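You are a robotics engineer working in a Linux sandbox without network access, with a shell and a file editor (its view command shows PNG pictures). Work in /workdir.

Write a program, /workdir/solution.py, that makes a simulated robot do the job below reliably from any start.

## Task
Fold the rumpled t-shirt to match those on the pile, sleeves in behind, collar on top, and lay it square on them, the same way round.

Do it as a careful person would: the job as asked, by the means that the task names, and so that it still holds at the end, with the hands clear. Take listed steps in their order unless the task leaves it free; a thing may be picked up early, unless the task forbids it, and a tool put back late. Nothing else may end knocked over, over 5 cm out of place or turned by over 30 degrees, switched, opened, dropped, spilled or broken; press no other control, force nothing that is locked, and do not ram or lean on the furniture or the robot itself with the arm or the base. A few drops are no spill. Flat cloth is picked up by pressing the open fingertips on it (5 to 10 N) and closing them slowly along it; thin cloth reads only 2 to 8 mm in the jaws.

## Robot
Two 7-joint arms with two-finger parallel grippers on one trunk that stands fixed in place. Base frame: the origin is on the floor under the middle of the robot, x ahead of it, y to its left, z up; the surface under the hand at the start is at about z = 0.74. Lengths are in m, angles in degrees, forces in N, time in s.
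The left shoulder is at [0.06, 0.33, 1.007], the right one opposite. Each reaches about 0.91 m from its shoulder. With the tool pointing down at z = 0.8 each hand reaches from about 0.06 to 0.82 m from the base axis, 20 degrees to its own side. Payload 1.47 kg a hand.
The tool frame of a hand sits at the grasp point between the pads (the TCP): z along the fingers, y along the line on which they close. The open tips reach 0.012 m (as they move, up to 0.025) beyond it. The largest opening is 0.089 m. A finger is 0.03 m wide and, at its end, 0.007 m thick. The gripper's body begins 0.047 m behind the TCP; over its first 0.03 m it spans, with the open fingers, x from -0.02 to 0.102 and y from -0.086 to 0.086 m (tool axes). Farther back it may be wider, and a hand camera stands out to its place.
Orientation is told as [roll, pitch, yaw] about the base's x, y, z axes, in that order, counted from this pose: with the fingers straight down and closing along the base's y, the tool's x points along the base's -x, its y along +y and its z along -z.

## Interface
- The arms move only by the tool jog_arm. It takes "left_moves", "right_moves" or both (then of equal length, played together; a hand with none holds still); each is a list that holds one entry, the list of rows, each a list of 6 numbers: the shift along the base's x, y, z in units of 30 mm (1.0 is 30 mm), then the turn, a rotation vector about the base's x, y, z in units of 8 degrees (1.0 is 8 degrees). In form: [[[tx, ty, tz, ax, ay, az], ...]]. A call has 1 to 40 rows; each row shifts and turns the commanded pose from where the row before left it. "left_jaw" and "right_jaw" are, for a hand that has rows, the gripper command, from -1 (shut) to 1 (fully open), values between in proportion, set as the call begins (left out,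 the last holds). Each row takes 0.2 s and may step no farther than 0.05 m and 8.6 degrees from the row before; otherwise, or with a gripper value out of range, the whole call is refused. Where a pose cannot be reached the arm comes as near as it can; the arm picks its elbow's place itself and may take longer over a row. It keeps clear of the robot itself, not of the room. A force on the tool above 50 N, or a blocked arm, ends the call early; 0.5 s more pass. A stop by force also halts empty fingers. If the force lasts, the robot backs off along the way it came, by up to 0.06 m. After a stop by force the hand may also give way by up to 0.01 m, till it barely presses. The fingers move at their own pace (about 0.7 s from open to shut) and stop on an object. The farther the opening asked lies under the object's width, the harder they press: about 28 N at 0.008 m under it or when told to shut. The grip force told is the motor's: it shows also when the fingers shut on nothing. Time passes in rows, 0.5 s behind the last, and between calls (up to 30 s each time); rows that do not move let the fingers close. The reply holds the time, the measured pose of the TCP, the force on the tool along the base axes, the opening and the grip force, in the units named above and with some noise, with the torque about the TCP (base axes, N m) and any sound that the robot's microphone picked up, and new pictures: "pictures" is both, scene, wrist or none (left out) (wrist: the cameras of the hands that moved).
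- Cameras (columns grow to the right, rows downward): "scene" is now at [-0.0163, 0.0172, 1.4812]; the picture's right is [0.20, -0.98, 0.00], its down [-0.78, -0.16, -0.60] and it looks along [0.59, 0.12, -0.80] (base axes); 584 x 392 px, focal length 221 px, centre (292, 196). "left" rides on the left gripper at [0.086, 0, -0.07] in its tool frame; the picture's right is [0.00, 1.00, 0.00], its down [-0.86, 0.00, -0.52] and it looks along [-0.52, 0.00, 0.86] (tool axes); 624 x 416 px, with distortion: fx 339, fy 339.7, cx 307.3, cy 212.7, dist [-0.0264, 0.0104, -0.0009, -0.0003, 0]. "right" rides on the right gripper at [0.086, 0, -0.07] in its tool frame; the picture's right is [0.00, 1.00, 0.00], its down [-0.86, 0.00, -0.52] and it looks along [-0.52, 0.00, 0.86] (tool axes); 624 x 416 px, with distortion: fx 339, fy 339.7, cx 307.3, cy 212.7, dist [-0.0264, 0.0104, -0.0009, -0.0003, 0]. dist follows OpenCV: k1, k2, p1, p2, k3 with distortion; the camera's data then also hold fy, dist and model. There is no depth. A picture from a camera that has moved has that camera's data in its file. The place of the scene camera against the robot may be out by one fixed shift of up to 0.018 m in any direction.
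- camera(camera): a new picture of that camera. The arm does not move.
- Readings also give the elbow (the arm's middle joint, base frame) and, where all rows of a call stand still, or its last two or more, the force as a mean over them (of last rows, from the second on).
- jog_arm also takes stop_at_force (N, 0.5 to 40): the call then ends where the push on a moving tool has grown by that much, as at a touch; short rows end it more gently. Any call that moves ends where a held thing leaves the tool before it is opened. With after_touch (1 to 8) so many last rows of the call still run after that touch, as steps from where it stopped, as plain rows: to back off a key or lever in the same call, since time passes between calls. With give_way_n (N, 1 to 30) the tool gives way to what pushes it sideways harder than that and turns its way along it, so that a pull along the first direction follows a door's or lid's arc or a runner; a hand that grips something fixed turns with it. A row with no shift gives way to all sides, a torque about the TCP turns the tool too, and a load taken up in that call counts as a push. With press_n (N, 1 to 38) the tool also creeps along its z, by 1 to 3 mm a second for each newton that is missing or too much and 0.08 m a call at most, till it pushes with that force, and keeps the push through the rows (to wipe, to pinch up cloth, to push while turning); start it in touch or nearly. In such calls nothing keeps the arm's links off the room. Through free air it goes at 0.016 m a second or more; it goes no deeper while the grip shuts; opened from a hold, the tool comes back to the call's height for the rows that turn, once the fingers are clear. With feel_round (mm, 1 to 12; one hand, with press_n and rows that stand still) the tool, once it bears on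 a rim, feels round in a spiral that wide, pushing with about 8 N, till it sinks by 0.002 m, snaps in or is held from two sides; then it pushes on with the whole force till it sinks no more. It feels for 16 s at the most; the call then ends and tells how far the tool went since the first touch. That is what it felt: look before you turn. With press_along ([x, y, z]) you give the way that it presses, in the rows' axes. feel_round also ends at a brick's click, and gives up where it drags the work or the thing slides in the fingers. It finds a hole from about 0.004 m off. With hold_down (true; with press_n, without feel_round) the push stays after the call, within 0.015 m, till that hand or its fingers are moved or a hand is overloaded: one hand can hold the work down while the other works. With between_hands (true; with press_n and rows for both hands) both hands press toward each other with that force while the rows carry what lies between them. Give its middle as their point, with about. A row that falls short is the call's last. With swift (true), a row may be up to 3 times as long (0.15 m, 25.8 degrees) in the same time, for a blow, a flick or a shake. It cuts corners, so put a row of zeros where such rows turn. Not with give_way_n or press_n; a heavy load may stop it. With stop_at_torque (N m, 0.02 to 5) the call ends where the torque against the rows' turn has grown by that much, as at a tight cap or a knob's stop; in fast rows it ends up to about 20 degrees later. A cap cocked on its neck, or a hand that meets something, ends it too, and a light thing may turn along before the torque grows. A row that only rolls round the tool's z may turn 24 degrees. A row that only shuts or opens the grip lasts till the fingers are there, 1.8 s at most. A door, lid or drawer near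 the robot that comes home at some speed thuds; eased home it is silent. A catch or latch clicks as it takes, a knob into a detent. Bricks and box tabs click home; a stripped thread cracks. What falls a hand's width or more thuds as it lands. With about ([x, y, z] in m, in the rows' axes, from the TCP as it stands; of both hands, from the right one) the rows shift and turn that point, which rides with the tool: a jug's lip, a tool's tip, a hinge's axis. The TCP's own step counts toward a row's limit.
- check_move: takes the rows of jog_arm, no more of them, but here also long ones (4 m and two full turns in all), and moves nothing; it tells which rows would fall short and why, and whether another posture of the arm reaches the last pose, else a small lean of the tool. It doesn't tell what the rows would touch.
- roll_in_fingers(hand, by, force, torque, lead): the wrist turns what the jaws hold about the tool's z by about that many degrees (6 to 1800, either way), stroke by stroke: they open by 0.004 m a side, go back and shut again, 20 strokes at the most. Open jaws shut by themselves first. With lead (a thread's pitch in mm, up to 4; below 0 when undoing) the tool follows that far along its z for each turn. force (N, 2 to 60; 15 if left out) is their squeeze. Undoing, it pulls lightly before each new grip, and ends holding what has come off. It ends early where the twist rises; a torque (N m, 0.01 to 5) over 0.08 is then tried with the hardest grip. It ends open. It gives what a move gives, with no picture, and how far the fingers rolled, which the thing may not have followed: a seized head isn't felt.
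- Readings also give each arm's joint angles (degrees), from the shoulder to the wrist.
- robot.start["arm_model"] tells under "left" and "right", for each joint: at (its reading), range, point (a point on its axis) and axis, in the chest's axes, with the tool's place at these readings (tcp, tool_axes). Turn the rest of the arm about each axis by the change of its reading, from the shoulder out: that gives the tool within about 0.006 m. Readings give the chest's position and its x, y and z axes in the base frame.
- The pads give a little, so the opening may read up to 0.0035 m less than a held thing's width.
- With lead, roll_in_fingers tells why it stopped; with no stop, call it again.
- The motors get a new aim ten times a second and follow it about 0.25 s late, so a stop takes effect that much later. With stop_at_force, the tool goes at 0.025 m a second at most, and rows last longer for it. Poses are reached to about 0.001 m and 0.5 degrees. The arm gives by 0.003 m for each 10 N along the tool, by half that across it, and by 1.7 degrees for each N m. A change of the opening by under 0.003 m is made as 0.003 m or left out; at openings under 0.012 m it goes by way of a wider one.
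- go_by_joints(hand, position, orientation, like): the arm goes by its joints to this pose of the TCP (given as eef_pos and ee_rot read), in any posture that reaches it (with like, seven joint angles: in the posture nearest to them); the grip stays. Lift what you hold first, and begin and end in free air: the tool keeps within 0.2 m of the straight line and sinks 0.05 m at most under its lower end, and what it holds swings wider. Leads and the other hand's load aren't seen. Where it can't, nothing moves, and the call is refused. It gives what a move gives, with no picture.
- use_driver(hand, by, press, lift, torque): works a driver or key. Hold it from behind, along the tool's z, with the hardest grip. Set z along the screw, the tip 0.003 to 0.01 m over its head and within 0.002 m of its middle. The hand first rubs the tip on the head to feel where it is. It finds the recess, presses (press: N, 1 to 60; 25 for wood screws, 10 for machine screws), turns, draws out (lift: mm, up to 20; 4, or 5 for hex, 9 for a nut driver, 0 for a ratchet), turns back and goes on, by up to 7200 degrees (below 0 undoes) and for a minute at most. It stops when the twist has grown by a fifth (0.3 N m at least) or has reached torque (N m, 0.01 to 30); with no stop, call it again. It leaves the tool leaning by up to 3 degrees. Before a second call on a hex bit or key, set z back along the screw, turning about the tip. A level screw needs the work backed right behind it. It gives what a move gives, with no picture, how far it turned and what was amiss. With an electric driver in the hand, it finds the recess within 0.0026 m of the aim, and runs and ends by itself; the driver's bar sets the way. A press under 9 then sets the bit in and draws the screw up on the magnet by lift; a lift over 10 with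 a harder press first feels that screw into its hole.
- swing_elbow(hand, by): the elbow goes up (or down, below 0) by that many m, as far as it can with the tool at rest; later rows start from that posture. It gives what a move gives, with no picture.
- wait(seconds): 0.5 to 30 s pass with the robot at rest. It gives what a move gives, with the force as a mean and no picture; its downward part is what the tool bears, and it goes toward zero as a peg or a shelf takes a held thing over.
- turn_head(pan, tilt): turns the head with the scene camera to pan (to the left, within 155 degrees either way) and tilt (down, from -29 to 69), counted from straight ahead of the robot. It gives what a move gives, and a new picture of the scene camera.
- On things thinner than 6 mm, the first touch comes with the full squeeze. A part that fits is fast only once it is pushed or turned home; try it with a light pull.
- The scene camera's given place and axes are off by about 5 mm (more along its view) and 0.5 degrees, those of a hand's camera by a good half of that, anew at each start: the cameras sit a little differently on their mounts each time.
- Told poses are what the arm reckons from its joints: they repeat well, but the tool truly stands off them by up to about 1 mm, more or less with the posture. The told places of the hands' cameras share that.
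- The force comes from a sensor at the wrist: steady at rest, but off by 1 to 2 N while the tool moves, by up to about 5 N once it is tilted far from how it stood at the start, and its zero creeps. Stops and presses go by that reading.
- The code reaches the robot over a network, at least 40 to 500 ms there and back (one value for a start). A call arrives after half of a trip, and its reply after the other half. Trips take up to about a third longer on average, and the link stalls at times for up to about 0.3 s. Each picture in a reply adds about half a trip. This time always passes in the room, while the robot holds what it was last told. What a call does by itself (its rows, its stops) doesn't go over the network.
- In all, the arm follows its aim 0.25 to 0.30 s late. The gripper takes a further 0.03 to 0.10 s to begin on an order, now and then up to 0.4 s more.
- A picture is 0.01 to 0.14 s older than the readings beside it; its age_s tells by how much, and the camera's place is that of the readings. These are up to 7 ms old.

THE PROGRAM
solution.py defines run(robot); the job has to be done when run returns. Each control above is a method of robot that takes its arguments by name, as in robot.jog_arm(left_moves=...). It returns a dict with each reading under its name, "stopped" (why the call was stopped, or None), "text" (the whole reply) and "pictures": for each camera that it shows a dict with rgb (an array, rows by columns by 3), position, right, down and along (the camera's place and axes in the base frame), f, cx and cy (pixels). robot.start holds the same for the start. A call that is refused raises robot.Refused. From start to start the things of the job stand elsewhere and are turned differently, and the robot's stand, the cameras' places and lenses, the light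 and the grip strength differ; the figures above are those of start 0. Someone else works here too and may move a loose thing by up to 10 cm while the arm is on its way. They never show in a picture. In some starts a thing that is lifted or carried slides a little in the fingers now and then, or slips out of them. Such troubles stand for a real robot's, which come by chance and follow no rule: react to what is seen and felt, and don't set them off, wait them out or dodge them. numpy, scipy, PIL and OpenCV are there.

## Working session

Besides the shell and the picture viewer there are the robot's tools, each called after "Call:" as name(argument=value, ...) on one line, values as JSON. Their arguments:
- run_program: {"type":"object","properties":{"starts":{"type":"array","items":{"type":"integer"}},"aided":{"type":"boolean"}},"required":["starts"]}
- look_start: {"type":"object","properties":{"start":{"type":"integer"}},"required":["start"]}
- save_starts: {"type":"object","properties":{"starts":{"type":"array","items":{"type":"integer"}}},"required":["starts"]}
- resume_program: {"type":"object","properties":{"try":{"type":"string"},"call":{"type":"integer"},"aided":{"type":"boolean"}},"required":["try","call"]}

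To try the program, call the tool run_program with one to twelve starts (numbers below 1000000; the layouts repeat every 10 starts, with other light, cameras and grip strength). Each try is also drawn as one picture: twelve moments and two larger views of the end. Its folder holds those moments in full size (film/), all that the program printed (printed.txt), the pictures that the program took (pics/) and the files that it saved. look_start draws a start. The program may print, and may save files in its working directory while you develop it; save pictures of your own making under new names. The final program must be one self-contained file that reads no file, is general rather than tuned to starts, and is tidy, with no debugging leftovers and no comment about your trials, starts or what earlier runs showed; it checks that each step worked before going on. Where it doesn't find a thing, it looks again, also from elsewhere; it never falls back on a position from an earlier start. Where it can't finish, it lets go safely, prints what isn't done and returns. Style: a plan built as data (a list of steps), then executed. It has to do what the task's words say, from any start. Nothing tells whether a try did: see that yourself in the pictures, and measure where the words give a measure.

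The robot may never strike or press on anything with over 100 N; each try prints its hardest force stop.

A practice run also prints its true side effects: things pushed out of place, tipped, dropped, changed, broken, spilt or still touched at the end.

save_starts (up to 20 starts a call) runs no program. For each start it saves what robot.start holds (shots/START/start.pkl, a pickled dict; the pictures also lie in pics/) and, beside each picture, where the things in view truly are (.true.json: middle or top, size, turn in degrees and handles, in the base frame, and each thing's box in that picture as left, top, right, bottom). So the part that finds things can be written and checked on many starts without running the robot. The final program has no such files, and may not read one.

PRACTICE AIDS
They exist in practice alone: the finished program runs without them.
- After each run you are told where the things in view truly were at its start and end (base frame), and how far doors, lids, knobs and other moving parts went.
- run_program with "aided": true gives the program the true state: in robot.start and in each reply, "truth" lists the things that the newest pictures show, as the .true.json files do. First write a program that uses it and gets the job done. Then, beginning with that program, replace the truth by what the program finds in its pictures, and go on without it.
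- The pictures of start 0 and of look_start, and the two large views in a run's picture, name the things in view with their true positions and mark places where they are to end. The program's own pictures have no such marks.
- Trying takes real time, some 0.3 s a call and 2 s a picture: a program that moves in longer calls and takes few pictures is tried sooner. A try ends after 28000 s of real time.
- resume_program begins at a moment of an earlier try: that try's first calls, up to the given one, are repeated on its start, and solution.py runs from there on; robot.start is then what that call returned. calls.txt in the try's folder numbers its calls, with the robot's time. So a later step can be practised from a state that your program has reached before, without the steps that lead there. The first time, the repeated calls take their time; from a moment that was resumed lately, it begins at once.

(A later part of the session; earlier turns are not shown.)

```bash
cd /workdir/dev && cat b5_job.py
```

```text
# ---------------------------------------------------------------- the job

NARROW, WIDE = 0.03, 0.045   # openings for a pinch at a flat edge and on thick cloth
PILE_TOP = TABLE + 0.041


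def either_closing(*pairs):
    """Grips for the left and right hand at each pair of places, closing across the line between them or along it."""
    return [{"left": (a, heading(a - b) + turn), "right": (b, heading(a - b) + turn)} for a, b in pairs for turn in (90, 0)]


class Job:
    def __init__(self, robot):
        self.hands = Hands(robot)
        self.arm = self.hands.arm
        self.near, self.middle = 0.33, 0.03
        self.slack = 1.0
        self.laid_by = self.last_hold = None
        self.ends = cycle((0, 180))
        self.shapeless = 0
        self.remedies = cycle([Job.hold_sleeves, Job.hold_hem, Job.hold_sleeves, Job.hold_side, Job.hold_sleeves, Job.open_out])
        self.doubled = self.on_pile = self.pile_moved = False

    # ---- looking

    def views(self, back):
        for h in HANDS:
            p = pose((self.near + 0.01 - back, self.middle + SIDE[h] * (0.17 + back)), 1.3 + back, 180, (42, 0))
            swings = np.array([0, -0.05, 0.05, -0.1, 0.1])
            q = self.arm[h].postures(np.tile(p, (len(swings), 1)), swings)
            self.hands.go_by_joints(h, p, q[np.argmin(self.arm[h].risk(q, self.hands.wall - 0.03) + np.abs(swings))])
        pictures = self.hands.stay(HANDS, 1, {h: 0 for h in HANDS}, pictures="wrist")["pictures"]
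        return [View(pictures[h]) for h in HANDS]

    def search(self, find):
        """Runs a finder on new pictures and, if it finds nothing, on pictures from elsewhere."""
        try:
            return find(self.views(0))
        except Trouble:
            return find(self.views(0.06))

    def survey(self):
        self.bench = b = self.search(Bench)
        self.hands.wall, self.near, self.middle = b.wall, max(b.front + 0.02, 0.33), b.middle
        self.centre = float(np.clip(0, b.right + 0.3, b.left - 0.3))
        self.pile_at = b.pile_at
        log("bench", np.round([b.front, b.wall, b.left, b.right], 3))
        self.look_at_pile()
        self.home, self.width = self.pile, self.pile.size[1] - 0.001
        if self.pile.own(GRID[self.print].mean(0))[0] > 0:
            raise Trouble("the pile does not lie with its collars away from the robot")
        self.look()

    def look(self):
        self.search(self.find_shirt)
        if area(self.pile.region(-0.02) & self.seen[0].wood) > 0.002:
            self.look_at_pile()
            self.search(self.find_shirt)

    def look_at_pile(self):
        """Looks from close by where the pile stands aside, else with both cameras."""
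        if self.pile_at[1] > self.middle + 0.3:
            p = pose((max(self.pile_at[0] - 0.1, 0.36), self.pile_at[1] - 0.06), 1.12, 180, (30, 6))
            with suppress(Trouble):
                route = self.hands.prepare([{"left": [p, p + UP * 0.01]}])
                reply = self.hands.reach(part(route, 0, 1), {"left": JAW_SPAN}, rest=2, pictures="wrist")
                return self.find_pile([View(reply["pictures"]["left"])])
        self.search(self.find_pile)

    def look_at_both(self):
        self.look_at_pile()
        if not self.on_pile:
            self.look()

    def find_shirt(self, views):
        a, b = views
        found = blobs((a.cloth | b.cloth) & ~a.wood & ~b.wood & ~self.pile.region(0.02), 0.01)
        if not found:
            raise Trouble("the shirt is not in view")
        self.note(views, found[0])

    def find_pile(self, views):
        views = [View(v.camera, PILE_TOP + (0.014 if self.on_pile else -0.011)) for v in views]
        found = blobs(agreed(views, "cloth") & (self.on_pile | (GRID[..., 0] < self.pile_at[0] + 0.15)), 0.02)
        if not found:
            raise Trouble("the pile is not in view")
        self.note(views, min(found, key=lambda m: np.linalg.norm(GRID[m].mean(0) - self.pile_at)))
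        self.pile = Box(self.mask, 0)
        self.pile_at = self.pile.middle
        boxlog("pile", self, self.pile)

    def note(self, views, mask):
        self.seen, self.mask = views, mask
        self.print = mask & agreed(views, "print", 0.004)
        self.face_up = area(self.print) > 3.5e-4
        log("area", round(area(self.mask), 4), "print", round(area(self.print), 4))

    def creases(self, region):
        return np.mean([view.creases(region & grown(self.mask, -0.014)) for view in self.seen])

    def inward(self, xy):
        near = self.mask & (np.linalg.norm(GRID - xy, axis=2) < 0.05)
        return unit(GRID[near if near.any() else self.mask].mean(0) - xy)

    def bulk(self, xy):
        return area(self.mask & (np.linalg.norm(GRID - xy, axis=2) < 0.08))

    def edge_grip(self, xy, out, inset):
        """The point that far inside the outline, on the line through xy along the heading `out`."""
        line = xy + np.outer(np.arange(-0.05, 0.05, 0.001), toward(out))
        cells = np.clip(np.round(to_cell(line)).astype(int), 0, np.array(MAP_SHAPE[::-1]) - 1)
        inside = line[self.mask[cells[:, 1], cells[:, 0]]]
        return (inside[-1] if len(inside) else xy) - toward(out) * inset

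    # ---- handling

    def aloft(self, hand, p):
        """A pose above p in free air, on the hand's own side."""
        side = SIDE[hand]
        y = min(side * max(side * p[1], side * self.middle + 0.16), self.hands.wall - 0.2)
        return self.arm[hand].leaning((np.clip(p[0], 0.44, 0.66), y), TABLE + 0.27, p[3])

    def approach(self, choices, width, either_way=True):
        """Picks one of the routes and brings the fingers over its head; returns it."""
        whole = lambda h, r: [self.aloft(h, r[0]), r[0] + UP * 0.06, *r, r[-1] + UP * 0.06, self.aloft(h, r[-1])]
        routes = self.hands.prepare(({h: whole(h, r) for h, r in routes.items()} for routes in choices), either_way)
        self.hands.reach(part(routes, 0, 2), {h: width for h in routes}, speed=0.45)
        return part(routes, 2, -2)

    def take(self, choices, width):
        """Pinches the cloth at the head of one of the routes; returns the rest of it."""
        routes = self.approach(choices, width)
        self.hands.reach({h: [r[0] + UP * 0.008] for h, r in routes.items()})
        self.laid_by = None
        missed = self.hands.pinch(list(routes))
        if missed:
            log("MISSED", missed)
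            deeper = {h: routes[h][0] + np.r_[self.inward(routes[h][0][:2]) * 0.008, 0.008, 0, 0, 0] for h in missed}
            self.hands.stay(missed, 2, {h: 0.02 for h in missed})
            self.hands.reach({h: [routes[h][0] + UP * 0.03] for h in missed})
            self.hands.reach({h: [p + UP * 0.03, p + UP * 0.03, p] for h, p in deeper.items()}, {h: width + 0.012 for h in missed})
            if self.hands.pinch(missed):
                raise Trouble("a pinch caught no cloth")
        return part(routes, 1)

    def let_go(self, ways, width=0.035):
        """Opens the fingers and leaves, at first along the ways."""
        def route(hand):
            p = self.hands.pose(hand)
            for share in (1, 0.5, 0):
                away = [self.arm[hand].eased(p + pose(np.multiply(ways[hand], share), z, 0)) for z in (0.005, 0.06)]
                if np.linalg.norm(away[0][4:]) < 48:
                    break
            return [p, p, *away]

        self.hands.move({h: route(h) for h in ways}, {h: max(width, self.hands.now[h + "_opening"]) for h in ways})
        self.hands.move({h: [self.aloft(h, self.hands.pose(h))] for h in ways}, speed=0.45)

    def free_hands(self):
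        """After a mishap: puts down on the table what the hands hold, and lifts them clear."""
        high = [h for h in HANDS if self.hands.holds(h) and self.hands.pose(h)[2] > TABLE + 0.2]
        low = [h for h in HANDS if self.hands.pose(h)[2] < TABLE + 0.2]
        if len(high) == 1:
            hand, other = high[0], HANDS[high[0] == "left"]
            p = self.hands.pose(other)
            self.hands.move({other: [self.arm[other].leaning((0.42, self.middle + SIDE[other] * 0.28), 1.2, p[3])]}, {other: WIDE})
            self.hands.move(self.lay_routes({hand: self.hands.pose(hand)[3]}, 0.08, self.middle, 0.46))
        elif high:
            span = min(np.linalg.norm(self.hands.pose("left")[:3] - self.hands.pose("right")[:3]), 0.3)
            self.hands.move(self.lay_routes({h: self.hands.pose(h)[3] for h in HANDS}, span, self.middle, 0.42))
        if high or low:
            self.let_go({h: (0, 0) for h in high or low})

    # ---- spreading

    def lay_routes(self, yaws, span, y, length, away=False):
        """From the hanging shirt to the end of laying it down, toward the robot or away from it."""
        at = lambda x, z: {h: self.arm[h].leaning((x, y + SIDE[h] * span / 2), z, yaw) for h, yaw in yaws.items()}
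        far, high = self.near + length + 0.06, TABLE + length + 0.04
        if away:
            edge, end = max(self.bench.front + 0.005, 0.3), np.clip(self.bench.front + 0.45, 0.77, 0.828)
            stops = [at(0.5, high), at(edge - 0.06, TABLE + 0.52), at(edge + 0.01, TABLE + 0.41), at(end - 0.08, TABLE + 0.09), at(end, TABLE + 0.045)]
        else:
            while not all(self.arm[h].reaches(p) for h, p in at(far, high).items()):
                far -= 0.01
            stops = [at(0.5, high), at(far, high), at(far - 0.07, high - 0.09), at(self.near + 0.1, TABLE + 0.09), at(self.near + 0.02, TABLE + 0.045)]
        return {h: [s[h] for s in stops] for h in yaws}

    def spread(self, choices, y, length, width, away=False):
        """Holds the shirt up by two points, draws them taut and lays it down. A choice gives each hand's place and closing heading."""
        def routes_for(grips):
            line = grips["left"][0] - grips["right"][0]
            poses = {h: self.arm[h].pinch_pose(xy, closing, width) for h, (xy, closing) in grips.items()}
            lay = self.lay_routes({h: p[3] + wrapped(90 - heading(line)) for h, p in poses.items()}, np.linalg.norm(line), y, length, away)
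            return {h: [p, self.arm[h].leaning(p[:2], TABLE + 0.14, p[3]), *lay[h]] for h, p in poses.items()}

        routes = self.take(map(routes_for, choices), width)
        self.hands.carry(part(routes, 0, 2), speed=0.4)
        self.hands.move({h: [self.arm[h].leaning((r[1][0], y + SIDE[h] * 0.33), r[1][2], r[1][3])] for h, r in routes.items()}, stop_at_force=3)
        if not all(self.hands.holds(h) for h in HANDS):
            raise Trouble("the cloth slipped out of the fingers")
        span = np.linalg.norm(self.hands.pose("left")[:3] - self.hands.pose("right")[:3]) - 0.012
        log("span", span)
        self.hands.carry(self.lay_routes({h: r[1][3] for h, r in routes.items()}, span, y, length, away))
        self.let_go({h: (0.035 if away else -0.02, 0) for h in HANDS}, 0.03 if away else 0.06)

    def open_out(self):
        """Spreads a shirt of no clear shape: by its farthest ends or, once laid down, by what hung lowest."""
        edge = outline(self.mask & (GRID[..., 0] > self.bench.front + 0.005))[::2]
        low, (deep, wide) = edge[edge[:, 0] < self.near + 0.09], np.ptp(edge, axis=0)
        corners = [edge[np.argmax(edge @ [1, side])] for side in (1, -1)]
        if self.laid_by is None or not len(low):
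            gaps = np.linalg.norm(edge[:, None] - edge, axis=2)
            ends, keep = edge[list(np.unravel_index(gaps.argmax(), gaps.shape))], HANDS
        elif deep > max(1.15 * wide, 0.38) and corners[0][1] - corners[1][1] > 0.15:
            ends, keep = corners, HANDS
        else:
            old = {h: low[np.argmax(SIDE[h] * low[:, 1] - 0.5 * low[:, 0])] for h in self.laid_by}
            kept = min(old, key=lambda h: self.bulk(old[h]))
            ends = [edge[np.argmax(edge @ [1, 0.2 * SIDE[kept]])], old[kept]]
            keep = [HANDS[int(ends[0][1] < ends[1][1])]]
        left, right = sorted((p + self.inward(p) * 0.022 for p in ends), key=lambda p: -p[1])
        self.spread(either_closing((left, right), (right, left)), self.middle - 0.05 * sum(SIDE[h] for h in keep), 0.42, WIDE)
        self.laid_by = keep

    def hang(self):
        """Lifts the shirt with one hand, off the pile or the table, so that it falls open, and lets it down where there is room."""
        edge, first = outline(self.mask), next(self.ends)
        rays = edge - GRID[self.mask].mean(0)

        def route(hand, xy, closing):
            arm = self.arm[hand]
            grip = arm.pinch_pose(xy, closing, WIDE, z=PILE_TOP + 0.008 if self.on_pile else TABLE + 0.006)
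            up = [arm.leaning((min(xy[0], x), xy[1]), TABLE + z, grip[3]) for x, z in ((1, 0.14), (0.66, 0.54))]
            if self.pile_is_home():
                return [grip, *up, *self.lay_routes({hand: grip[3]}, 0.16, self.middle, 0.5)[hand]]
            return [grip, *up] + [arm.leaning((self.pile_at[0] + 0.28, self.centre), TABLE + z, grip[3]) for z in (0.54, 0.08)]

        def choices():
            for out in (toward(first), -toward(first)):
                xy = edge[np.argmax(rays @ out - np.abs(rays[:, 1]))] - out * 0.018
                for hand in sorted(HANDS, key=lambda h: -SIDE[h] * xy[1]):
                    yield from ({hand: route(hand, xy, closing)} for closing in (0, 40, -40))

        routes = self.take(choices(), WIDE)
        self.hands.carry(routes, speed=0.3)
        self.let_go({h: (0, 0) for h in routes}, 0.06)
        self.doubled = self.on_pile = False

    def unfold(self):
        """Holds the doubled shirt up by the corners of its hem, which show beyond its shoulders."""
        edge = outline(self.mask)
        ends = [self.edge_grip(edge[np.argmax(edge @ [1, 0.6 * side])] - [0, 0.012 * side], 0, 0.006) for side in (1, -1)]
        self.spread(either_closing(ends), self.centre, 0.46, NARROW)

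    def hem_grip(self, side):
        return self.edge_grip(self.fit.corner("hem", side) - toward(self.fit.angle + 90 * side) * 0.011, self.fit.angle + 180, 0.008)

    def hold_hem(self):
        """Holds the shirt up by its hem and lays it face down, with the collar toward the robot."""
        fit, sides = self.fit, dict(zip(HANDS, (1, -1) if self.face_up else (-1, 1)))
        by_hem = {h: (self.hem_grip(s), fit.angle) for h, s in sides.items()}
        by_sides = {h: (self.edge_grip(fit.corner("hem", s) + toward(fit.angle) * 0.014, fit.angle + 90 * s, 0.008), fit.angle + 90) for h, s in sides.items()}
        self.spread([by_hem, by_sides], self.centre, 0.46, NARROW, away=True)

    def hold_sleeves(self):
        """Holds the shirt up by its sleeves, so that its body hangs true and its hem falls open."""
        fit, side = self.fit, 1 if self.face_up else -1
        tips = [self.edge_grip(fit.rigid(fit.tip(s)), fit.angle + 90 * s, 0.016) for s in (side, -side)]
        self.spread(either_closing(tips), self.middle, 0.42, WIDE)

    def hold_side(self):
        """Holds the shirt up by a shoulder and the corner of the hem below it, and lays it crosswise, face up if it can."""
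        fit, side = self.fit, 1 if self.face_up else -1
        for way, s in ((1, side), (-1, -side), (1, -side), (-1, side)):
            ends = self.edge_grip(fit.place([0.432, s * 0.15]), fit.angle, 0.014), self.hem_grip(s)
            with suppress(NoWay):
                return self.spread(either_closing(ends[::way]), self.middle + 0.04 * way, 0.44, WIDE)
        raise NoWay("neither side of the shirt can be held")

    def flatten(self):
        """Lifts the shirt and lays it down again, by the first hold that suits how it lies and that the arms can take."""
        self.shapeless = 0 if self.is_spread() else self.shapeless + 1
        if self.doubled:
            holds = [Job.unfold, Job.open_out, Job.hang]
        elif self.shapeless:
            holds = [Job.open_out, Job.hang] if self.shapeless % 8 else [Job.hang, Job.open_out]
        else:
            again = self.last_hold is Job.hold_hem and not self.face_up
            holds = [next(self.remedies) if again else Job.hold_hem, Job.hold_side, Job.open_out, Job.hang]
        self.doubled = False
        for self.last_hold in holds:
            log("HOLD", self.last_hold.__name__)
            with suppress(NoWay):
                return self.last_hold(self)

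    def is_spread(self):
        self.fit = fit = Fit.best(self.mask)
        hem = np.linalg.norm(fit.corner("hem", 1) - fit.corner("hem", -1))
        fitlog(fit)
        log("hem", round(hem, 3))
        return fit.overlap > 0.69 and hem > 0.255

    def is_flat(self):
        if not self.is_spread() or self.face_up:
            return False
        fit, slack = self.fit, self.slack
        body = drawn(fit.rigid(np.array([[0, -0.172], [0, 0.172], [0.42, 0.172], [0.42, -0.172]])))
        bare, creases = area(body & ~self.mask) / area(body), self.creases(grown(body, -0.026))
        log("flat bare %.3f creases %.0f" % (bare, creases * 1e4), "tips", fit.tip(1).round(3), fit.tip(-1).round(3))
        return (abs(wrapped(fit.angle - 180)) < 8 * slack and fit.overlap > 0.86 and bare < 0.035 * slack and creases < 0.0042 * slack
                and abs(fit.rigid([0.24, 0])[1] - self.centre) < 0.06 and fit.rigid([0.48, 0])[0] > self.bench.front - 0.03
                and min(side * fit.tip(side)[1] for side in (1, -1)) > 0.186)

    # ---- folding

    def fold_over(self, choices, width, rise, least=0.01):
        """Carries the cloth over in an arc. A choice gives each hand's place, closing heading, least lean and goal."""
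        def route(hand, xy, closing, lean, goal):
            arm, height = self.arm[hand], max(rise * np.linalg.norm(goal - xy) / 2 - 0.015, least)
            grip = arm.pinch_pose(xy, closing, width, lean)
            arc = (0.08, 0.4), (0.28, 0.85), (0.5, 1), (0.72, 0.85), (0.92, 0.4), (1, 0)
            way = [arm.leaning(xy + (goal - xy) * f, TABLE + 0.04 + up * height, grip[3], lean) for f, up in arc]
            return [grip] + [p if lean else arm.holding(p[:2], p[2] - 0.02, p[3]) for p in way]

        routes = self.take(({h: route(h, *grip) for h, grip in grips.items()} for grips in choices), width)
        self.hands.carry(routes, speed=0.16)
        self.let_go({h: unit(r[-1][:2] - r[0][:2]) * 0.015 for h, r in routes.items()}, 0.04)

    def fold_side(self, side):
        """Folds one side, with its sleeve, onto the back."""
        fit, (own, other) = self.fit, HANDS[::-side]
        out, tip = fit.angle + 90 * side, fit.tip(side)
        if side < 0:
            self.neck = fit.neck()
        up, across = fit.own(self.neck)
        log("neck", self.neck.round(3), round(across, 3))
        skew = np.clip(across / up, -0.06, 0.06)

        def mirrored(xy):
            x, y = fit.own(xy)
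            return fit.rigid([x, 2 * skew * x + side * (self.width + 0.016) - y])

        def grips(up, slant, lean):
            hem = self.edge_grip(fit.corner("hem", side) + toward(fit.angle) * up, out, 0.008)
            cuff = self.edge_grip(fit.rigid(tip - [0.004, 0]), fit.angle + slant * side, 0.012)
            return {other: (cuff, fit.angle + slant * side, lean, mirrored(cuff)), own: (hem, out, 0, mirrored(hem))}

        choices = (grips(up, *cuff) for up in (0.022, 0.05, 0.08) for cuff in ((50, 25), (50, 35), (35, 35)))
        self.fold_over(choices, NARROW, 0.75, 0.01 if abs(tip[1]) > 0.235 else 0.05)

    def side_folded(self, side):
        half = self.width / 2
        fit = Fit(self.mask, self.fit.angle, half if side > 0 else 1, -half)
        up, across = (fit.own(fit.edge) * [1, side]).T
        jut, dent = across.max() - half, half - np.percentile(across[(np.abs(up - 0.225) <= 0.175) & (across >= 0)], 5)
        fitlog(fit)
        log("side jut %.3f dent %.3f" % (jut, dent))
        if fit.overlap < 0.85 or jut > 0.018 * self.slack or dent > 0.024 * self.slack or self.face_up:
            return False
        self.fit = fit
        return True

    def fold_collar(self):
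        """Folds the collar end over onto the hem, so that the chest comes on top."""
        box = Box(self.mask, wrapped(self.fit.angle - 180))
        own = box.own(box.edge)
        neck, hem = np.percentile(own[:, 0], [0.5, 94])
        sides = lambda a, b: np.percentile(own[(own[:, 0] > a) & (own[:, 0] < b), 1], [20, 80])
        top, bottom, deep = sides(neck + 0.04, neck + 0.09), sides(hem - 0.1, hem - 0.03), 0.036
        aside = np.clip(box.own(self.neck)[1] - top.mean(), -0.015, 0.015)
        log("collar", top, bottom, neck, hem, aside)

        def grip(side, slant):
            y = side * (np.ptp(top) / 2 - 0.012)
            return box.place([neck + deep, top.mean() + y]), box.angle - side * slant, 0, box.place([hem - 0.005 - deep, bottom.mean() - aside + y + side * 0.004])

        self.doubled = True
        self.fold_over(({h: grip(SIDE[h], slant) for h in HANDS} for slant in (25, 0, 45)), 0.036, 0.45)

    def is_neat(self, box, over):
        """Whether what was last seen is as square as the pile, at most that much larger, and shows the chest."""
        excess = box.size - self.home.size
        return (self.face_up and np.all((excess > -0.018 * self.slack) & (excess < np.array(over) * self.slack)) and box.jut < 0.018 * self.slack
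                and abs(box.own(GRID[self.print].mean(0))[1]) < 0.02 * self.slack)

    def is_packet(self):
        self.packet = Box(self.mask, wrapped(self.fit.angle - 180))
        boxlog("packet", self, self.packet)
        return self.is_neat(self.packet, (0.022, 0.026))

    # ---- stacking

    def slide_pile(self, way, angle):
        """Pushes the pile sideways along the way, with the open fingers against its side, and leaves it at that angle."""
        pile, shift = self.pile, way[-1] - self.pile.middle
        side = 1 if shift[1] > -0.02 else -1
        ahead = 0.004 - 0.11 * np.clip(shift[0] / max(abs(shift[1]), 0.01), -0.4, 0.4)

        def pusher(middle, turn, gap=0.0):
            xy = middle + turned([ahead, -side * (self.home.size[1] / 2 + 0.017 + gap)], turn)
            return pose(xy, TABLE + 0.015 + 0.00025 * lean, 90 + turn - side * self.home.flare, (0, lean))

        lean, first = (0, (angle, 0.03)) if side > 0 else (8, (pile.angle, 0.012))
        route = [pusher(pile.middle, *first)] + [pusher(xy + [0.15 * shift[0], 0], angle) for xy in way]
        log("slide", np.round(route, 3)[:, :4].tolist())
        routes = self.approach([{"left": route}], JAW_SPAN, either_way=False)
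        self.hands.reach(part(routes, 0, 1), stop_at_force=8)
        self.pile_moved = True
        try:
            self.hands.reach(part(routes, 1), speed=0.14)
        finally:
            self.pile_at = way[-1] + self.hands.pose("left")[:2] - route[-1][:2]
        self.let_go({"left": (0, -side * 0.012)})

    def station(self):
        """Where the pile has to stand to take the folded shirt: just before its fold."""
        xy = self.packet.place([-self.packet.size[0] / 2 - 0.16, 0])
        return np.array([min(xy[0], self.home.middle[0]), xy[1]])

    def fetch_pile(self):
        goal = self.station()
        self.look_at_pile()
        if not self.pile_moved:
            self.home = self.pile
        self.slide_pile([xy for xy in (goal + [0, 0.24], goal) if xy[1] < self.pile_at[1] - 0.1 or xy is goal], self.packet.angle)

    def pile_is_fetched(self):
        off = self.pile.middle - self.station()
        log("station off", off.round(3))
        return not self.on_pile and np.all(np.abs(off) < [0.05, 0.03]) and abs(self.pile.angle - self.packet.angle) < 10 and self.is_packet()

    def stack(self):
        """Draws the folded shirt onto the pile by both corners of its fold."""
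        packet, pile = self.packet, self.pile

        def route(hand, closing):
            arm, out = self.arm[hand], toward(packet.angle + 139 * SIDE[hand])
            rays = packet.edge - packet.middle
            xy = packet.edge[np.argmax(rays @ out - 3 * np.abs(rays @ turned(out, 90)))] - out * 0.02
            grip = arm.pinch_pose(xy, packet.angle + closing * SIDE[hand], WIDE) + UP * 0.006
            (end, y), yaw = packet.own(xy), grip[3] + pile.angle - packet.angle
            over = (0.12, 0.05), (0, 0.055), (-0.06, 0.04), (end, 0.022)
            return [grip, arm.holding(xy, TABLE + 0.06, grip[3])] + [arm.holding(pile.place([x, y]), PILE_TOP + z, yaw) for x, z in over]

        routes = self.take(({h: route(h, closing) for h in HANDS} for closing in (139, 160, 180)), WIDE)
        self.on_pile = True
        self.hands.carry(routes, speed=0.16)
        self.let_go({h: (0, 0) for h in HANDS})

    def is_stacked(self):
        return self.on_pile and self.is_neat(self.pile, (0.02, 0.028))

    def return_pile(self):
        """Pushes the pile to its place or, where it stands too nearly abreast of that, first draws it out again."""
        x, y = self.home.middle - self.pile.middle
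        self.slide_pile([self.home.middle if abs(x) < 0.4 * y + 0.015 else self.pile.middle - [0, 0.25]], self.home.angle)

    def pile_is_home(self):
        return np.linalg.norm(self.pile.middle - self.home.middle) < 0.035 and abs(self.pile.angle - self.home.angle) < 15

    def attempt(self, step):
        log("STEP", step.name)
        try:
            step.act(self)
        except Trouble as trouble:
            log("TROUBLE", trouble)
            with suppress(Trouble):
                self.free_hands()
        step.see(self)


def fitlog(f):
    log("fit", f.origin.round(3), round(f.angle, 1), "miss %.4f warp %.4f overlap %.3f" % (f.miss, f.warp, f.overlap))


def boxlog(name, job, b):
    mark = b.own(GRID[job.print].mean(0)).round(3) if job.print.any() else None
    log(name, b.middle.round(3), b.size.round(3), "angle %.1f flare %.1f jut %.3f" % (b.angle, b.flare, b.jut), "print %.4f" % area(job.print), mark,
        "creases %.0f" % (job.creases(~grown(job.print, 0.012)) * 1e4))


# A step is tried while the shirt is ready for it and until it is done; `see` is the look that follows each try.
Step = namedtuple("Step", "name ready act see done tries")
always = lambda job: True
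left_folded, right_folded = (partial(Job.side_folded, side=s) for s in (-1, 1))
FLATTEN = Step("lay the shirt flat, face down", always, Job.flatten, Job.look, Job.is_flat, 12)
RETURN = Step("slide the pile back", always, Job.return_pile, Job.look_at_pile, Job.pile_is_home, 3)
PLAN = [
    FLATTEN,
    Step("fold the left side in", Job.is_flat, partial(Job.fold_side, side=-1), Job.look, left_folded, 2),
    Step("fold the right side in", left_folded, partial(Job.fold_side, side=1), Job.look, right_folded, 2),
    Step("fold the collar end over", right_folded, Job.fold_collar, Job.look, Job.is_packet, 2),
    Step("slide the pile up to it", Job.is_packet, Job.fetch_pile, Job.look_at_both, Job.pile_is_fetched, 3),
    Step("draw it onto the pile", Job.pile_is_fetched, Job.stack, Job.look_at_both, Job.is_stacked, 2),
    RETURN,
    Step("leave it neat on the pile", always, None, None, Job.is_stacked, 0),
]
AFRESH = [
    Step("take the shirt off the pile", always, Job.hang, Job.look_at_pile, lambda job: not job.on_pile, 3),
    RETURN,
]


def work(job, steps):
    """Does the steps in turn. Returns the first that could not be done and whether it had all its tries, or None."""
    for step in steps:
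        tries = 0
        while not step.done(job):
            if tries == step.tries or not step.ready(job):
                return step, tries == step.tries
            job.attempt(step)
            tries += 1
            if step.name == V.get("fail"):
                V["fail"] = log("TROUBLE forced")
                return step, False
            if _N[0] > V["calls"]:
                raise Trouble("enough")


def execute(job):
    """Goes through the plan, starting afresh where a step goes wrong. Returns the name of the step left undone, if any."""
    for passes_left in reversed(range(V["passes"])):
        failed = work(job, PLAN)
        if not failed:
            return None
        step, stuck = failed
        log("AFRESH", step.name)
        if not passes_left or work(job, AFRESH):
            break
        job.slack += 0.05
        job.look()
        if stuck:
            job.attempt(FLATTEN)
    work(job, [RETURN])
    return step.name


V = dict(passes=6, calls=480)


def run(robot):
    try:
        V["fail"] = ("draw it onto the pile", "fold the left side in", "fold the right side in", "fold the collar end over", "fold the collar end over")[round(robot.start["left_eef_pos"][0] * 1e4) % 5]
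        log("variant", V)
        job = Job(robot)
        job.survey()
        log("END", execute(job))
    except Exception:
        import traceback
        log("ERR", traceback.format_exc())
```

```bash
cd /workdir/dev && cat b2_see.py b3_fit.py dbg.py
```

```text
# ---------------------------------------------------------------- seeing

def to_cell(xy):
    xy = np.asarray(xy, float)
    return np.stack([(MAP_Y - xy[..., 1]) / RES, (MAP_X - xy[..., 0]) / RES], -1)


def to_place(cell):
    cell = np.asarray(cell, float)
    return np.stack([MAP_X - cell[..., 1] * RES, MAP_Y - cell[..., 0] * RES], -1)


GRID = to_place(np.dstack(np.meshgrid(np.arange(MAP_SHAPE[1]), np.arange(MAP_SHAPE[0]))))


def project(camera, points):
    d = points - camera["position"]
    depth = np.maximum(d @ camera["along"], 1e-3)
    x, y = np.clip(d @ camera["right"] / depth, -3, 3), np.clip(d @ camera["down"] / depth, -3, 3)
    k1, k2, p1, p2, k3 = camera.get("dist", np.zeros(5))
    r = x * x + y * y
    grow = 1 + r * (k1 + r * (k2 + r * k3))
    x, y = x * grow + 2 * p1 * x * y + p2 * (r + 2 * x * x), y * grow + p1 * (r + 2 * y * y) + 2 * p2 * x * y
    return (camera["f"] * x + camera["cx"]).astype(np.float32), (camera.get("fy", camera["f"]) * y + camera["cy"]).astype(np.float32)


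def disc(radius):
    n = 2 * int(round(radius / RES)) + 1
    return cv2.getStructuringElement(cv2.MORPH_ELLIPSE, (n, n))


def grown(mask, by):
    return (cv2.dilate if by > 0 else cv2.erode)(mask.astype(np.uint8), disc(abs(by))) > 0


def blobs(mask, least):
    """The connected parts of a mask that have at least that area, largest first."""
    labels, count = ndimage.label(mask)
    sizes = np.bincount(labels.ravel())[1:] * RES ** 2
    return [labels == i + 1 for i in np.argsort(-sizes) if sizes[i] >= least]


def area(mask):
    return mask.sum() * RES ** 2


def outline(mask):
    contours = cv2.findContours(mask.astype(np.uint8), cv2.RETR_EXTERNAL, cv2.CHAIN_APPROX_NONE)[0]
    return to_place(max(contours, key=len)[:, 0])


class View:
    """One picture, mapped on the level plane at height z and sorted into wood, cloth and print."""

    def __init__(self, camera, z=TABLE + 0.005):
        self.camera = camera
        picture = cv2.GaussianBlur(camera["rgb"], (0, 0), 0.7).astype(np.float32) + 1
        r, g, b = np.moveaxis(picture, 2, 0)
        hue = (g - b) / np.maximum(r - b, 1)
        warm = (r > 1.1 * g) & (g > 1.25 * b) & (g > 35)
        wooden = warm & (hue > np.percentile(hue[warm], 85) - 0.1) if warm.sum() > 500 else np.ones_like(warm)
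        picture *= np.array([165, 125, 75], np.float32) / np.median(picture[wooden], 0)
        u, v = project(camera, np.dstack([GRID, np.full(MAP_SHAPE, z)]))
        self.rgb = cv2.remap(picture, u, v, cv2.INTER_LINEAR)
        r, g, b = np.moveaxis(self.rgb, 2, 0)
        across, down = np.abs(u - camera["cx"]) / camera["f"], (v - camera["cy"]) / camera["f"]
        behind_fingers = (down > 0.08) & (across < 0.1 + 0.35 * down)
        self.seen = (r > 0) & ~behind_fingers
        self.hue = (g - b) / np.maximum(r - b, 1)
        vivid = (r - b > 0.3 * r) & (r > 45)
        self.wood = vivid & (self.hue >= 0.45) & (self.hue < 0.72)
        orange = vivid & (self.hue < 0.45) & (self.hue > 0.2)
        orange = grown(grown(orange, -0.004), 0.006) & orange
        blue = (g - b < 0.22 * (r - b) + 2) & (r < 1.75 * g) & (r > 0.95 * g) & (g > 30) & (r > 1.1 * g)
        self.cloth = ndimage.binary_fill_holes(orange | (blue & grown(grown(orange, 0.016), -0.016))) & ~grown(grown(self.wood, -0.004), 0.004)
        inner, blueness = grown(self.cloth, -0.008), b / np.maximum(r, 1)
        self.print = inner & (blueness > np.median(blueness[inner]) + 0.1) & (self.hue < np.median(self.hue[inner]) - 0.03) if inner.any() else inner

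    def creases(self, region):
        """The area of the shadows that ridges cast within a region of cloth."""
        inside = (region & grown(self.cloth, -0.014)).astype(np.float32)
        light = np.log(np.maximum(self.rgb[..., 0], 1)) * inside
        wide, narrow = (cv2.GaussianBlur(light, (0, 0), s) / np.maximum(cv2.GaussianBlur(inside, (0, 0), s), 1e-3) for s in (8, 1.5))
        return area((wide - narrow) * inside > 0.06)


def agreed(views, layer, slack=0):
    """The cells that some view counts to that layer while no other view that sees them denies it."""
    layers = [getattr(view, layer) for view in views]
    return np.any(layers, 0) & np.all([grown(cells, slack) | ~view.seen for cells, view in zip(layers, views)], 0)


class Bench:
    """The table's front edge, the wall, the pile and the free room beside it."""

    def __init__(self, views):
        wood = np.any([grown(grown(v.wood | v.cloth, -0.008), 0.008) for v in views], 0)
        top = blobs(wood, 0.2)
        cloths = blobs(views[0].cloth, 0.012)
        if not top or not cloths:
            raise Trouble("the table with the shirts is not in view")
        top = top[0]
        pile = max(cloths, key=lambda m: area(m) / cv2.contourArea(cv2.convexHull(outline(m).astype(np.float32))) + 20 * area(m & views[0].print))
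        self.pile_at = GRID[pile].mean(0)
        self.left = GRID[pile][:, 1].min()
        columns = top[:, (GRID[0, :, 1] < self.left) & (GRID[0, :, 1] > self.left - 0.6)]
        self.front = np.median([GRID[c, 0, 0].min() for c in columns.T if c.any()])
        rows = top[np.abs(GRID[:, 0, 0] - self.pile_at[0]) < 0.1]
        self.wall = np.median([GRID[0, r, 1].max() for r in rows if r.any()])
        strip = (GRID[..., 0] > self.front + 0.04) & (GRID[..., 0] < self.front + 0.45) & (GRID[..., 1] < self.left - 0.05)
        clutter = strip & np.all([~grown(v.wood | grown(v.cloth, 0.01), 0.002) for v in views], 0)
        self.right = max([GRID[m][:, 1].max() for m in blobs(clutter, 2e-4)], default=self.left - 0.75)
        self.middle = (self.left + self.right) / 2


# The flat shirt's half outline (across, up from the hem) and the names of its corners
HALF = {"hem": (0.172, 0), "armpit": (0.172, 0.287), "cuff": (0.213, 0.275), "tip": (0.268, 0.372), "shoulder": (0.16, 0.432), "neck": (0.057, 0.484)}
SHAPE = np.array([(v, u) for u, v in HALF.values()] + [(0.473, 0)] + [(v, -u) for u, v in reversed(HALF.values())])


def spaced(polygon, step):
    closed = np.r_[polygon, polygon[:1]]
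    along = np.r_[0, np.cumsum(np.linalg.norm(np.diff(closed, axis=0), axis=1))]
    at = np.arange(0, along[-1], step)
    return np.c_[np.interp(at, along, closed[:, 0]), np.interp(at, along, closed[:, 1])]


def turned(points, degrees):
    c, s = toward(degrees)
    return np.asarray(points) @ np.array([[c, s], [-s, c]])


def drawn(polygon):
    return cv2.fillPoly(np.zeros(MAP_SHAPE, np.uint8), [np.round(to_cell(polygon) * 8).astype(np.int32)], 1, shift=3) > 0


class Fit:
    """The flat shirt's outline, laid and gently bent onto a mask. Its own x runs from hem to neck."""

    KNOTS = np.array([(v, u) for v in np.linspace(0, 0.48, 5) for u in np.linspace(-0.26, 0.26, 5)])

    def __init__(self, mask, angle, left=1, right=-1):
        self.shape = np.clip(SHAPE, [0, right], [1, left])
        model, edge = spaced(self.shape, 0.012), spaced(outline(mask), 0.012)
        self.angle, self.origin = angle, edge.mean(0) - turned(model.mean(0), angle)
        self.bend = np.zeros((len(self.KNOTS), 2))
        for stiffness in (1e3,) * 8 + (30, 30, 10, 10, 3, 3, 1, 1, 1, 1):
            gaps = np.linalg.norm(self.place(model)[:, None] - edge, axis=2)
            own, seen = np.r_[model, model[gaps.argmin(0)]], np.r_[edge[gaps.argmin(1)], edge]
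            weights = np.where((own[:, 0] > 0.255) & (np.abs(own[:, 1]) > 0.135), 0.3, 1)
            here, there = (np.average(points, 0, weights) for points in (own, seen))
            a, b = (own - here) * weights[:, None], seen - there
            self.angle = heading([(a * b).sum(), (a[:, 0] * b[:, 1] - a[:, 1] * b[:, 0]).sum()])
            self.origin = there - turned(here, self.angle)
            basis = self.basis(own)
            self.bend = np.linalg.solve(basis.T @ basis + stiffness * np.eye(len(self.KNOTS)), basis.T @ (seen - self.rigid(own)))
        gaps = np.linalg.norm(self.place(model)[:, None] - edge, axis=2)
        self.miss = math.sqrt(np.mean(np.r_[gaps.min(0), gaps.min(1)] ** 2))
        self.warp = math.sqrt(np.mean((self.place(model) - self.rigid(model)) ** 2) * 2)
        flat = drawn(self.rigid(self.shape))
        self.overlap = (flat & mask).sum() / (flat | mask).sum()
        self.edge = outline(mask)

    @classmethod
    def best(cls, mask):
        return min((cls(mask, angle) for angle in range(0, 360, 30)), key=lambda f: f.miss + 0.3 * f.warp)

    def basis(self, own):
        return np.exp(-np.sum((np.asarray(own)[..., None, :] - self.KNOTS) ** 2, -1) / (2 * 0.11 ** 2))

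    def rigid(self, own):
        return self.origin + turned(own, self.angle)

    def own(self, xy):
        return turned(xy - self.origin, -self.angle)

    def place(self, own):
        return self.rigid(own) + self.basis(own) @ self.bend

    def corner(self, name, side):
        """Where the outline juts out at that corner of the shirt; side is +1 for the left as seen from the hem."""
        u, v = HALF[name]
        at = self.place([v, side * u])
        out = unit(at - self.place([v + (0.05 if name == "hem" else -0.02), side * (u - 0.05)]))
        near = self.edge[np.linalg.norm(self.edge - at, axis=1) < 0.05]
        return near[np.argmax(near @ out)] if len(near) else at

    def neck(self):
        """Where the middle of the neck lies, by the line of collar and shoulders."""
        own, across = self.own(self.edge), np.arange(-0.076, 0.077, RES)
        line = np.interp(np.abs(across), [0, 0.03, 0.057, 0.16], [0.468, 0.47, 0.484, 0.432])

        def misfit(shift):
            gaps = np.array([own[np.abs(own[:, 1] - y) < RES, 0].max(initial=0) for y in across + shift]) - line
            return np.mean(np.abs(gaps - np.polyval(np.polyfit(across, gaps, 1), across))) + 0.02 * abs(shift)

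        return self.rigid([0.473, min(np.arange(-0.03, 0.031, RES), key=misfit)])

    def tip(self, side):
        """The outermost point of a sleeve, in the shirt's own axes."""
        own = self.own(self.edge)
        return own[np.argmax(side * own[:, 1] + 0.3 * own[:, 0] - (own[:, 0] < 0.28))]


class Box:
    """The rectangle that a folded shirt fills. Its own x runs between its sides, about along the given heading."""

    def __init__(self, mask, angle):
        self.edge = outline(mask)
        angles = angle + np.arange(-30, 30.1, 0.5)
        span = lambda a: np.percentile(turned(self.edge, -a), [8, 92], axis=0)
        angle = min(angles, key=lambda a: np.ptp(span(a), axis=0).prod())
        x, y = (turned(self.edge, -angle) - span(angle).mean(0)).T
        sides = [(np.abs(x) <= 0.3 * np.ptp(x)) & (side * y >= 0) for side in (1, -1)]
        left, right = (heading([1, np.polyfit(x[side], y[side], 1)[0]]) for side in sides)
        self.angle, self.flare = angle + (left + right) / 2, (left - right) / 2
        self.size, self.middle = np.ptp(span(self.angle), axis=0), turned(span(self.angle).mean(0), self.angle)
        self.jut = np.max(np.abs(self.own(self.edge)) - self.size / 2)

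    def own(self, xy):
        return turned(xy - self.middle, -self.angle)

    def place(self, own):
        return self.middle + turned(own, self.angle)

    def region(self, margin):
        return drawn(self.place(np.array([[1, 1], [1, -1], [-1, -1], [-1, 1]]) * (self.size / 2 + margin)))

# ---- development only
import time, pickle, os
_LOG = open("log.txt", "w")
def log(*a):
    print(*a, file=_LOG, flush=True)
_call = Hands.call
_N = [0]
def _logged(self, name, **k):
    t = time.time(); o = _call(self, name, **k); _N[0] += 1; l = self.now
    log(_N[0], name, "t", l["time"], "real %.1f" % (time.time() - t), "stop", o.get("stopped"),
        *[f"|{h[0]} {l[h+'_eef_pos']} {l[h+'_ee_rot']} F{l[h+'_wrist_force']} o{l[h+'_opening']} g{l[h+'_gripper_force']} E{l[h+'_elbow']} J{l[h+'_joint angles']}" for h in HANDS])
    extra = [x for x in o["text"].split("\n") if ":" not in x[:28] and not x.startswith(("stopped", "left joints allow", "right joints allow"))]
    if extra: log("   text", extra)
    for t in o.get("truth", []) or []:
        if "own_corners" in t: log("   truth", {a: t[a] for a in t if a not in ("name", "box")})
        elif 'folded' in t['name'] and o.get('pictures'): log('   piletruth', {a: t[a] for a in t if a not in ('name', 'box')})
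    for c, p in (o.get("pictures") or {}).items():
        cv2.imwrite(f"c{_N[0]:03d}_{c}.png", p["rgb"][:, :, ::-1])
        pickle.dump({a: b for a, b in p.items() if a != "rgb"}, open(f"c{_N[0]:03d}_{c}.pkl", "wb"))
    return o
Hands.call = _logged
def true_shirt(hands):
    t = [t for t in hands.now.get("truth", []) or [] if "own_corners" in t]
    return t[0] if t else None
SIG = {34534837: 0, 41533838: 1, 36714396: 2, 42553994: 3, 40404372: 4, 38333853: 5, 49104623: 6, 37214599: 7, 42044628: 8, 50534125: 9, 41784452: 10, 41714580: 11, 39224499: 12, 36434781: 13, 37943668: 14, 38324075: 15, 45663870: 16, 36774629: 17, 49963896: 18, 37034082: 19}
def start_no(robot):
    return SIG.get(round(robot.start["left_eef_pos"][0]*1e4)*10000+round(robot.start["right_eef_pos"][0]*1e4), 0)
```

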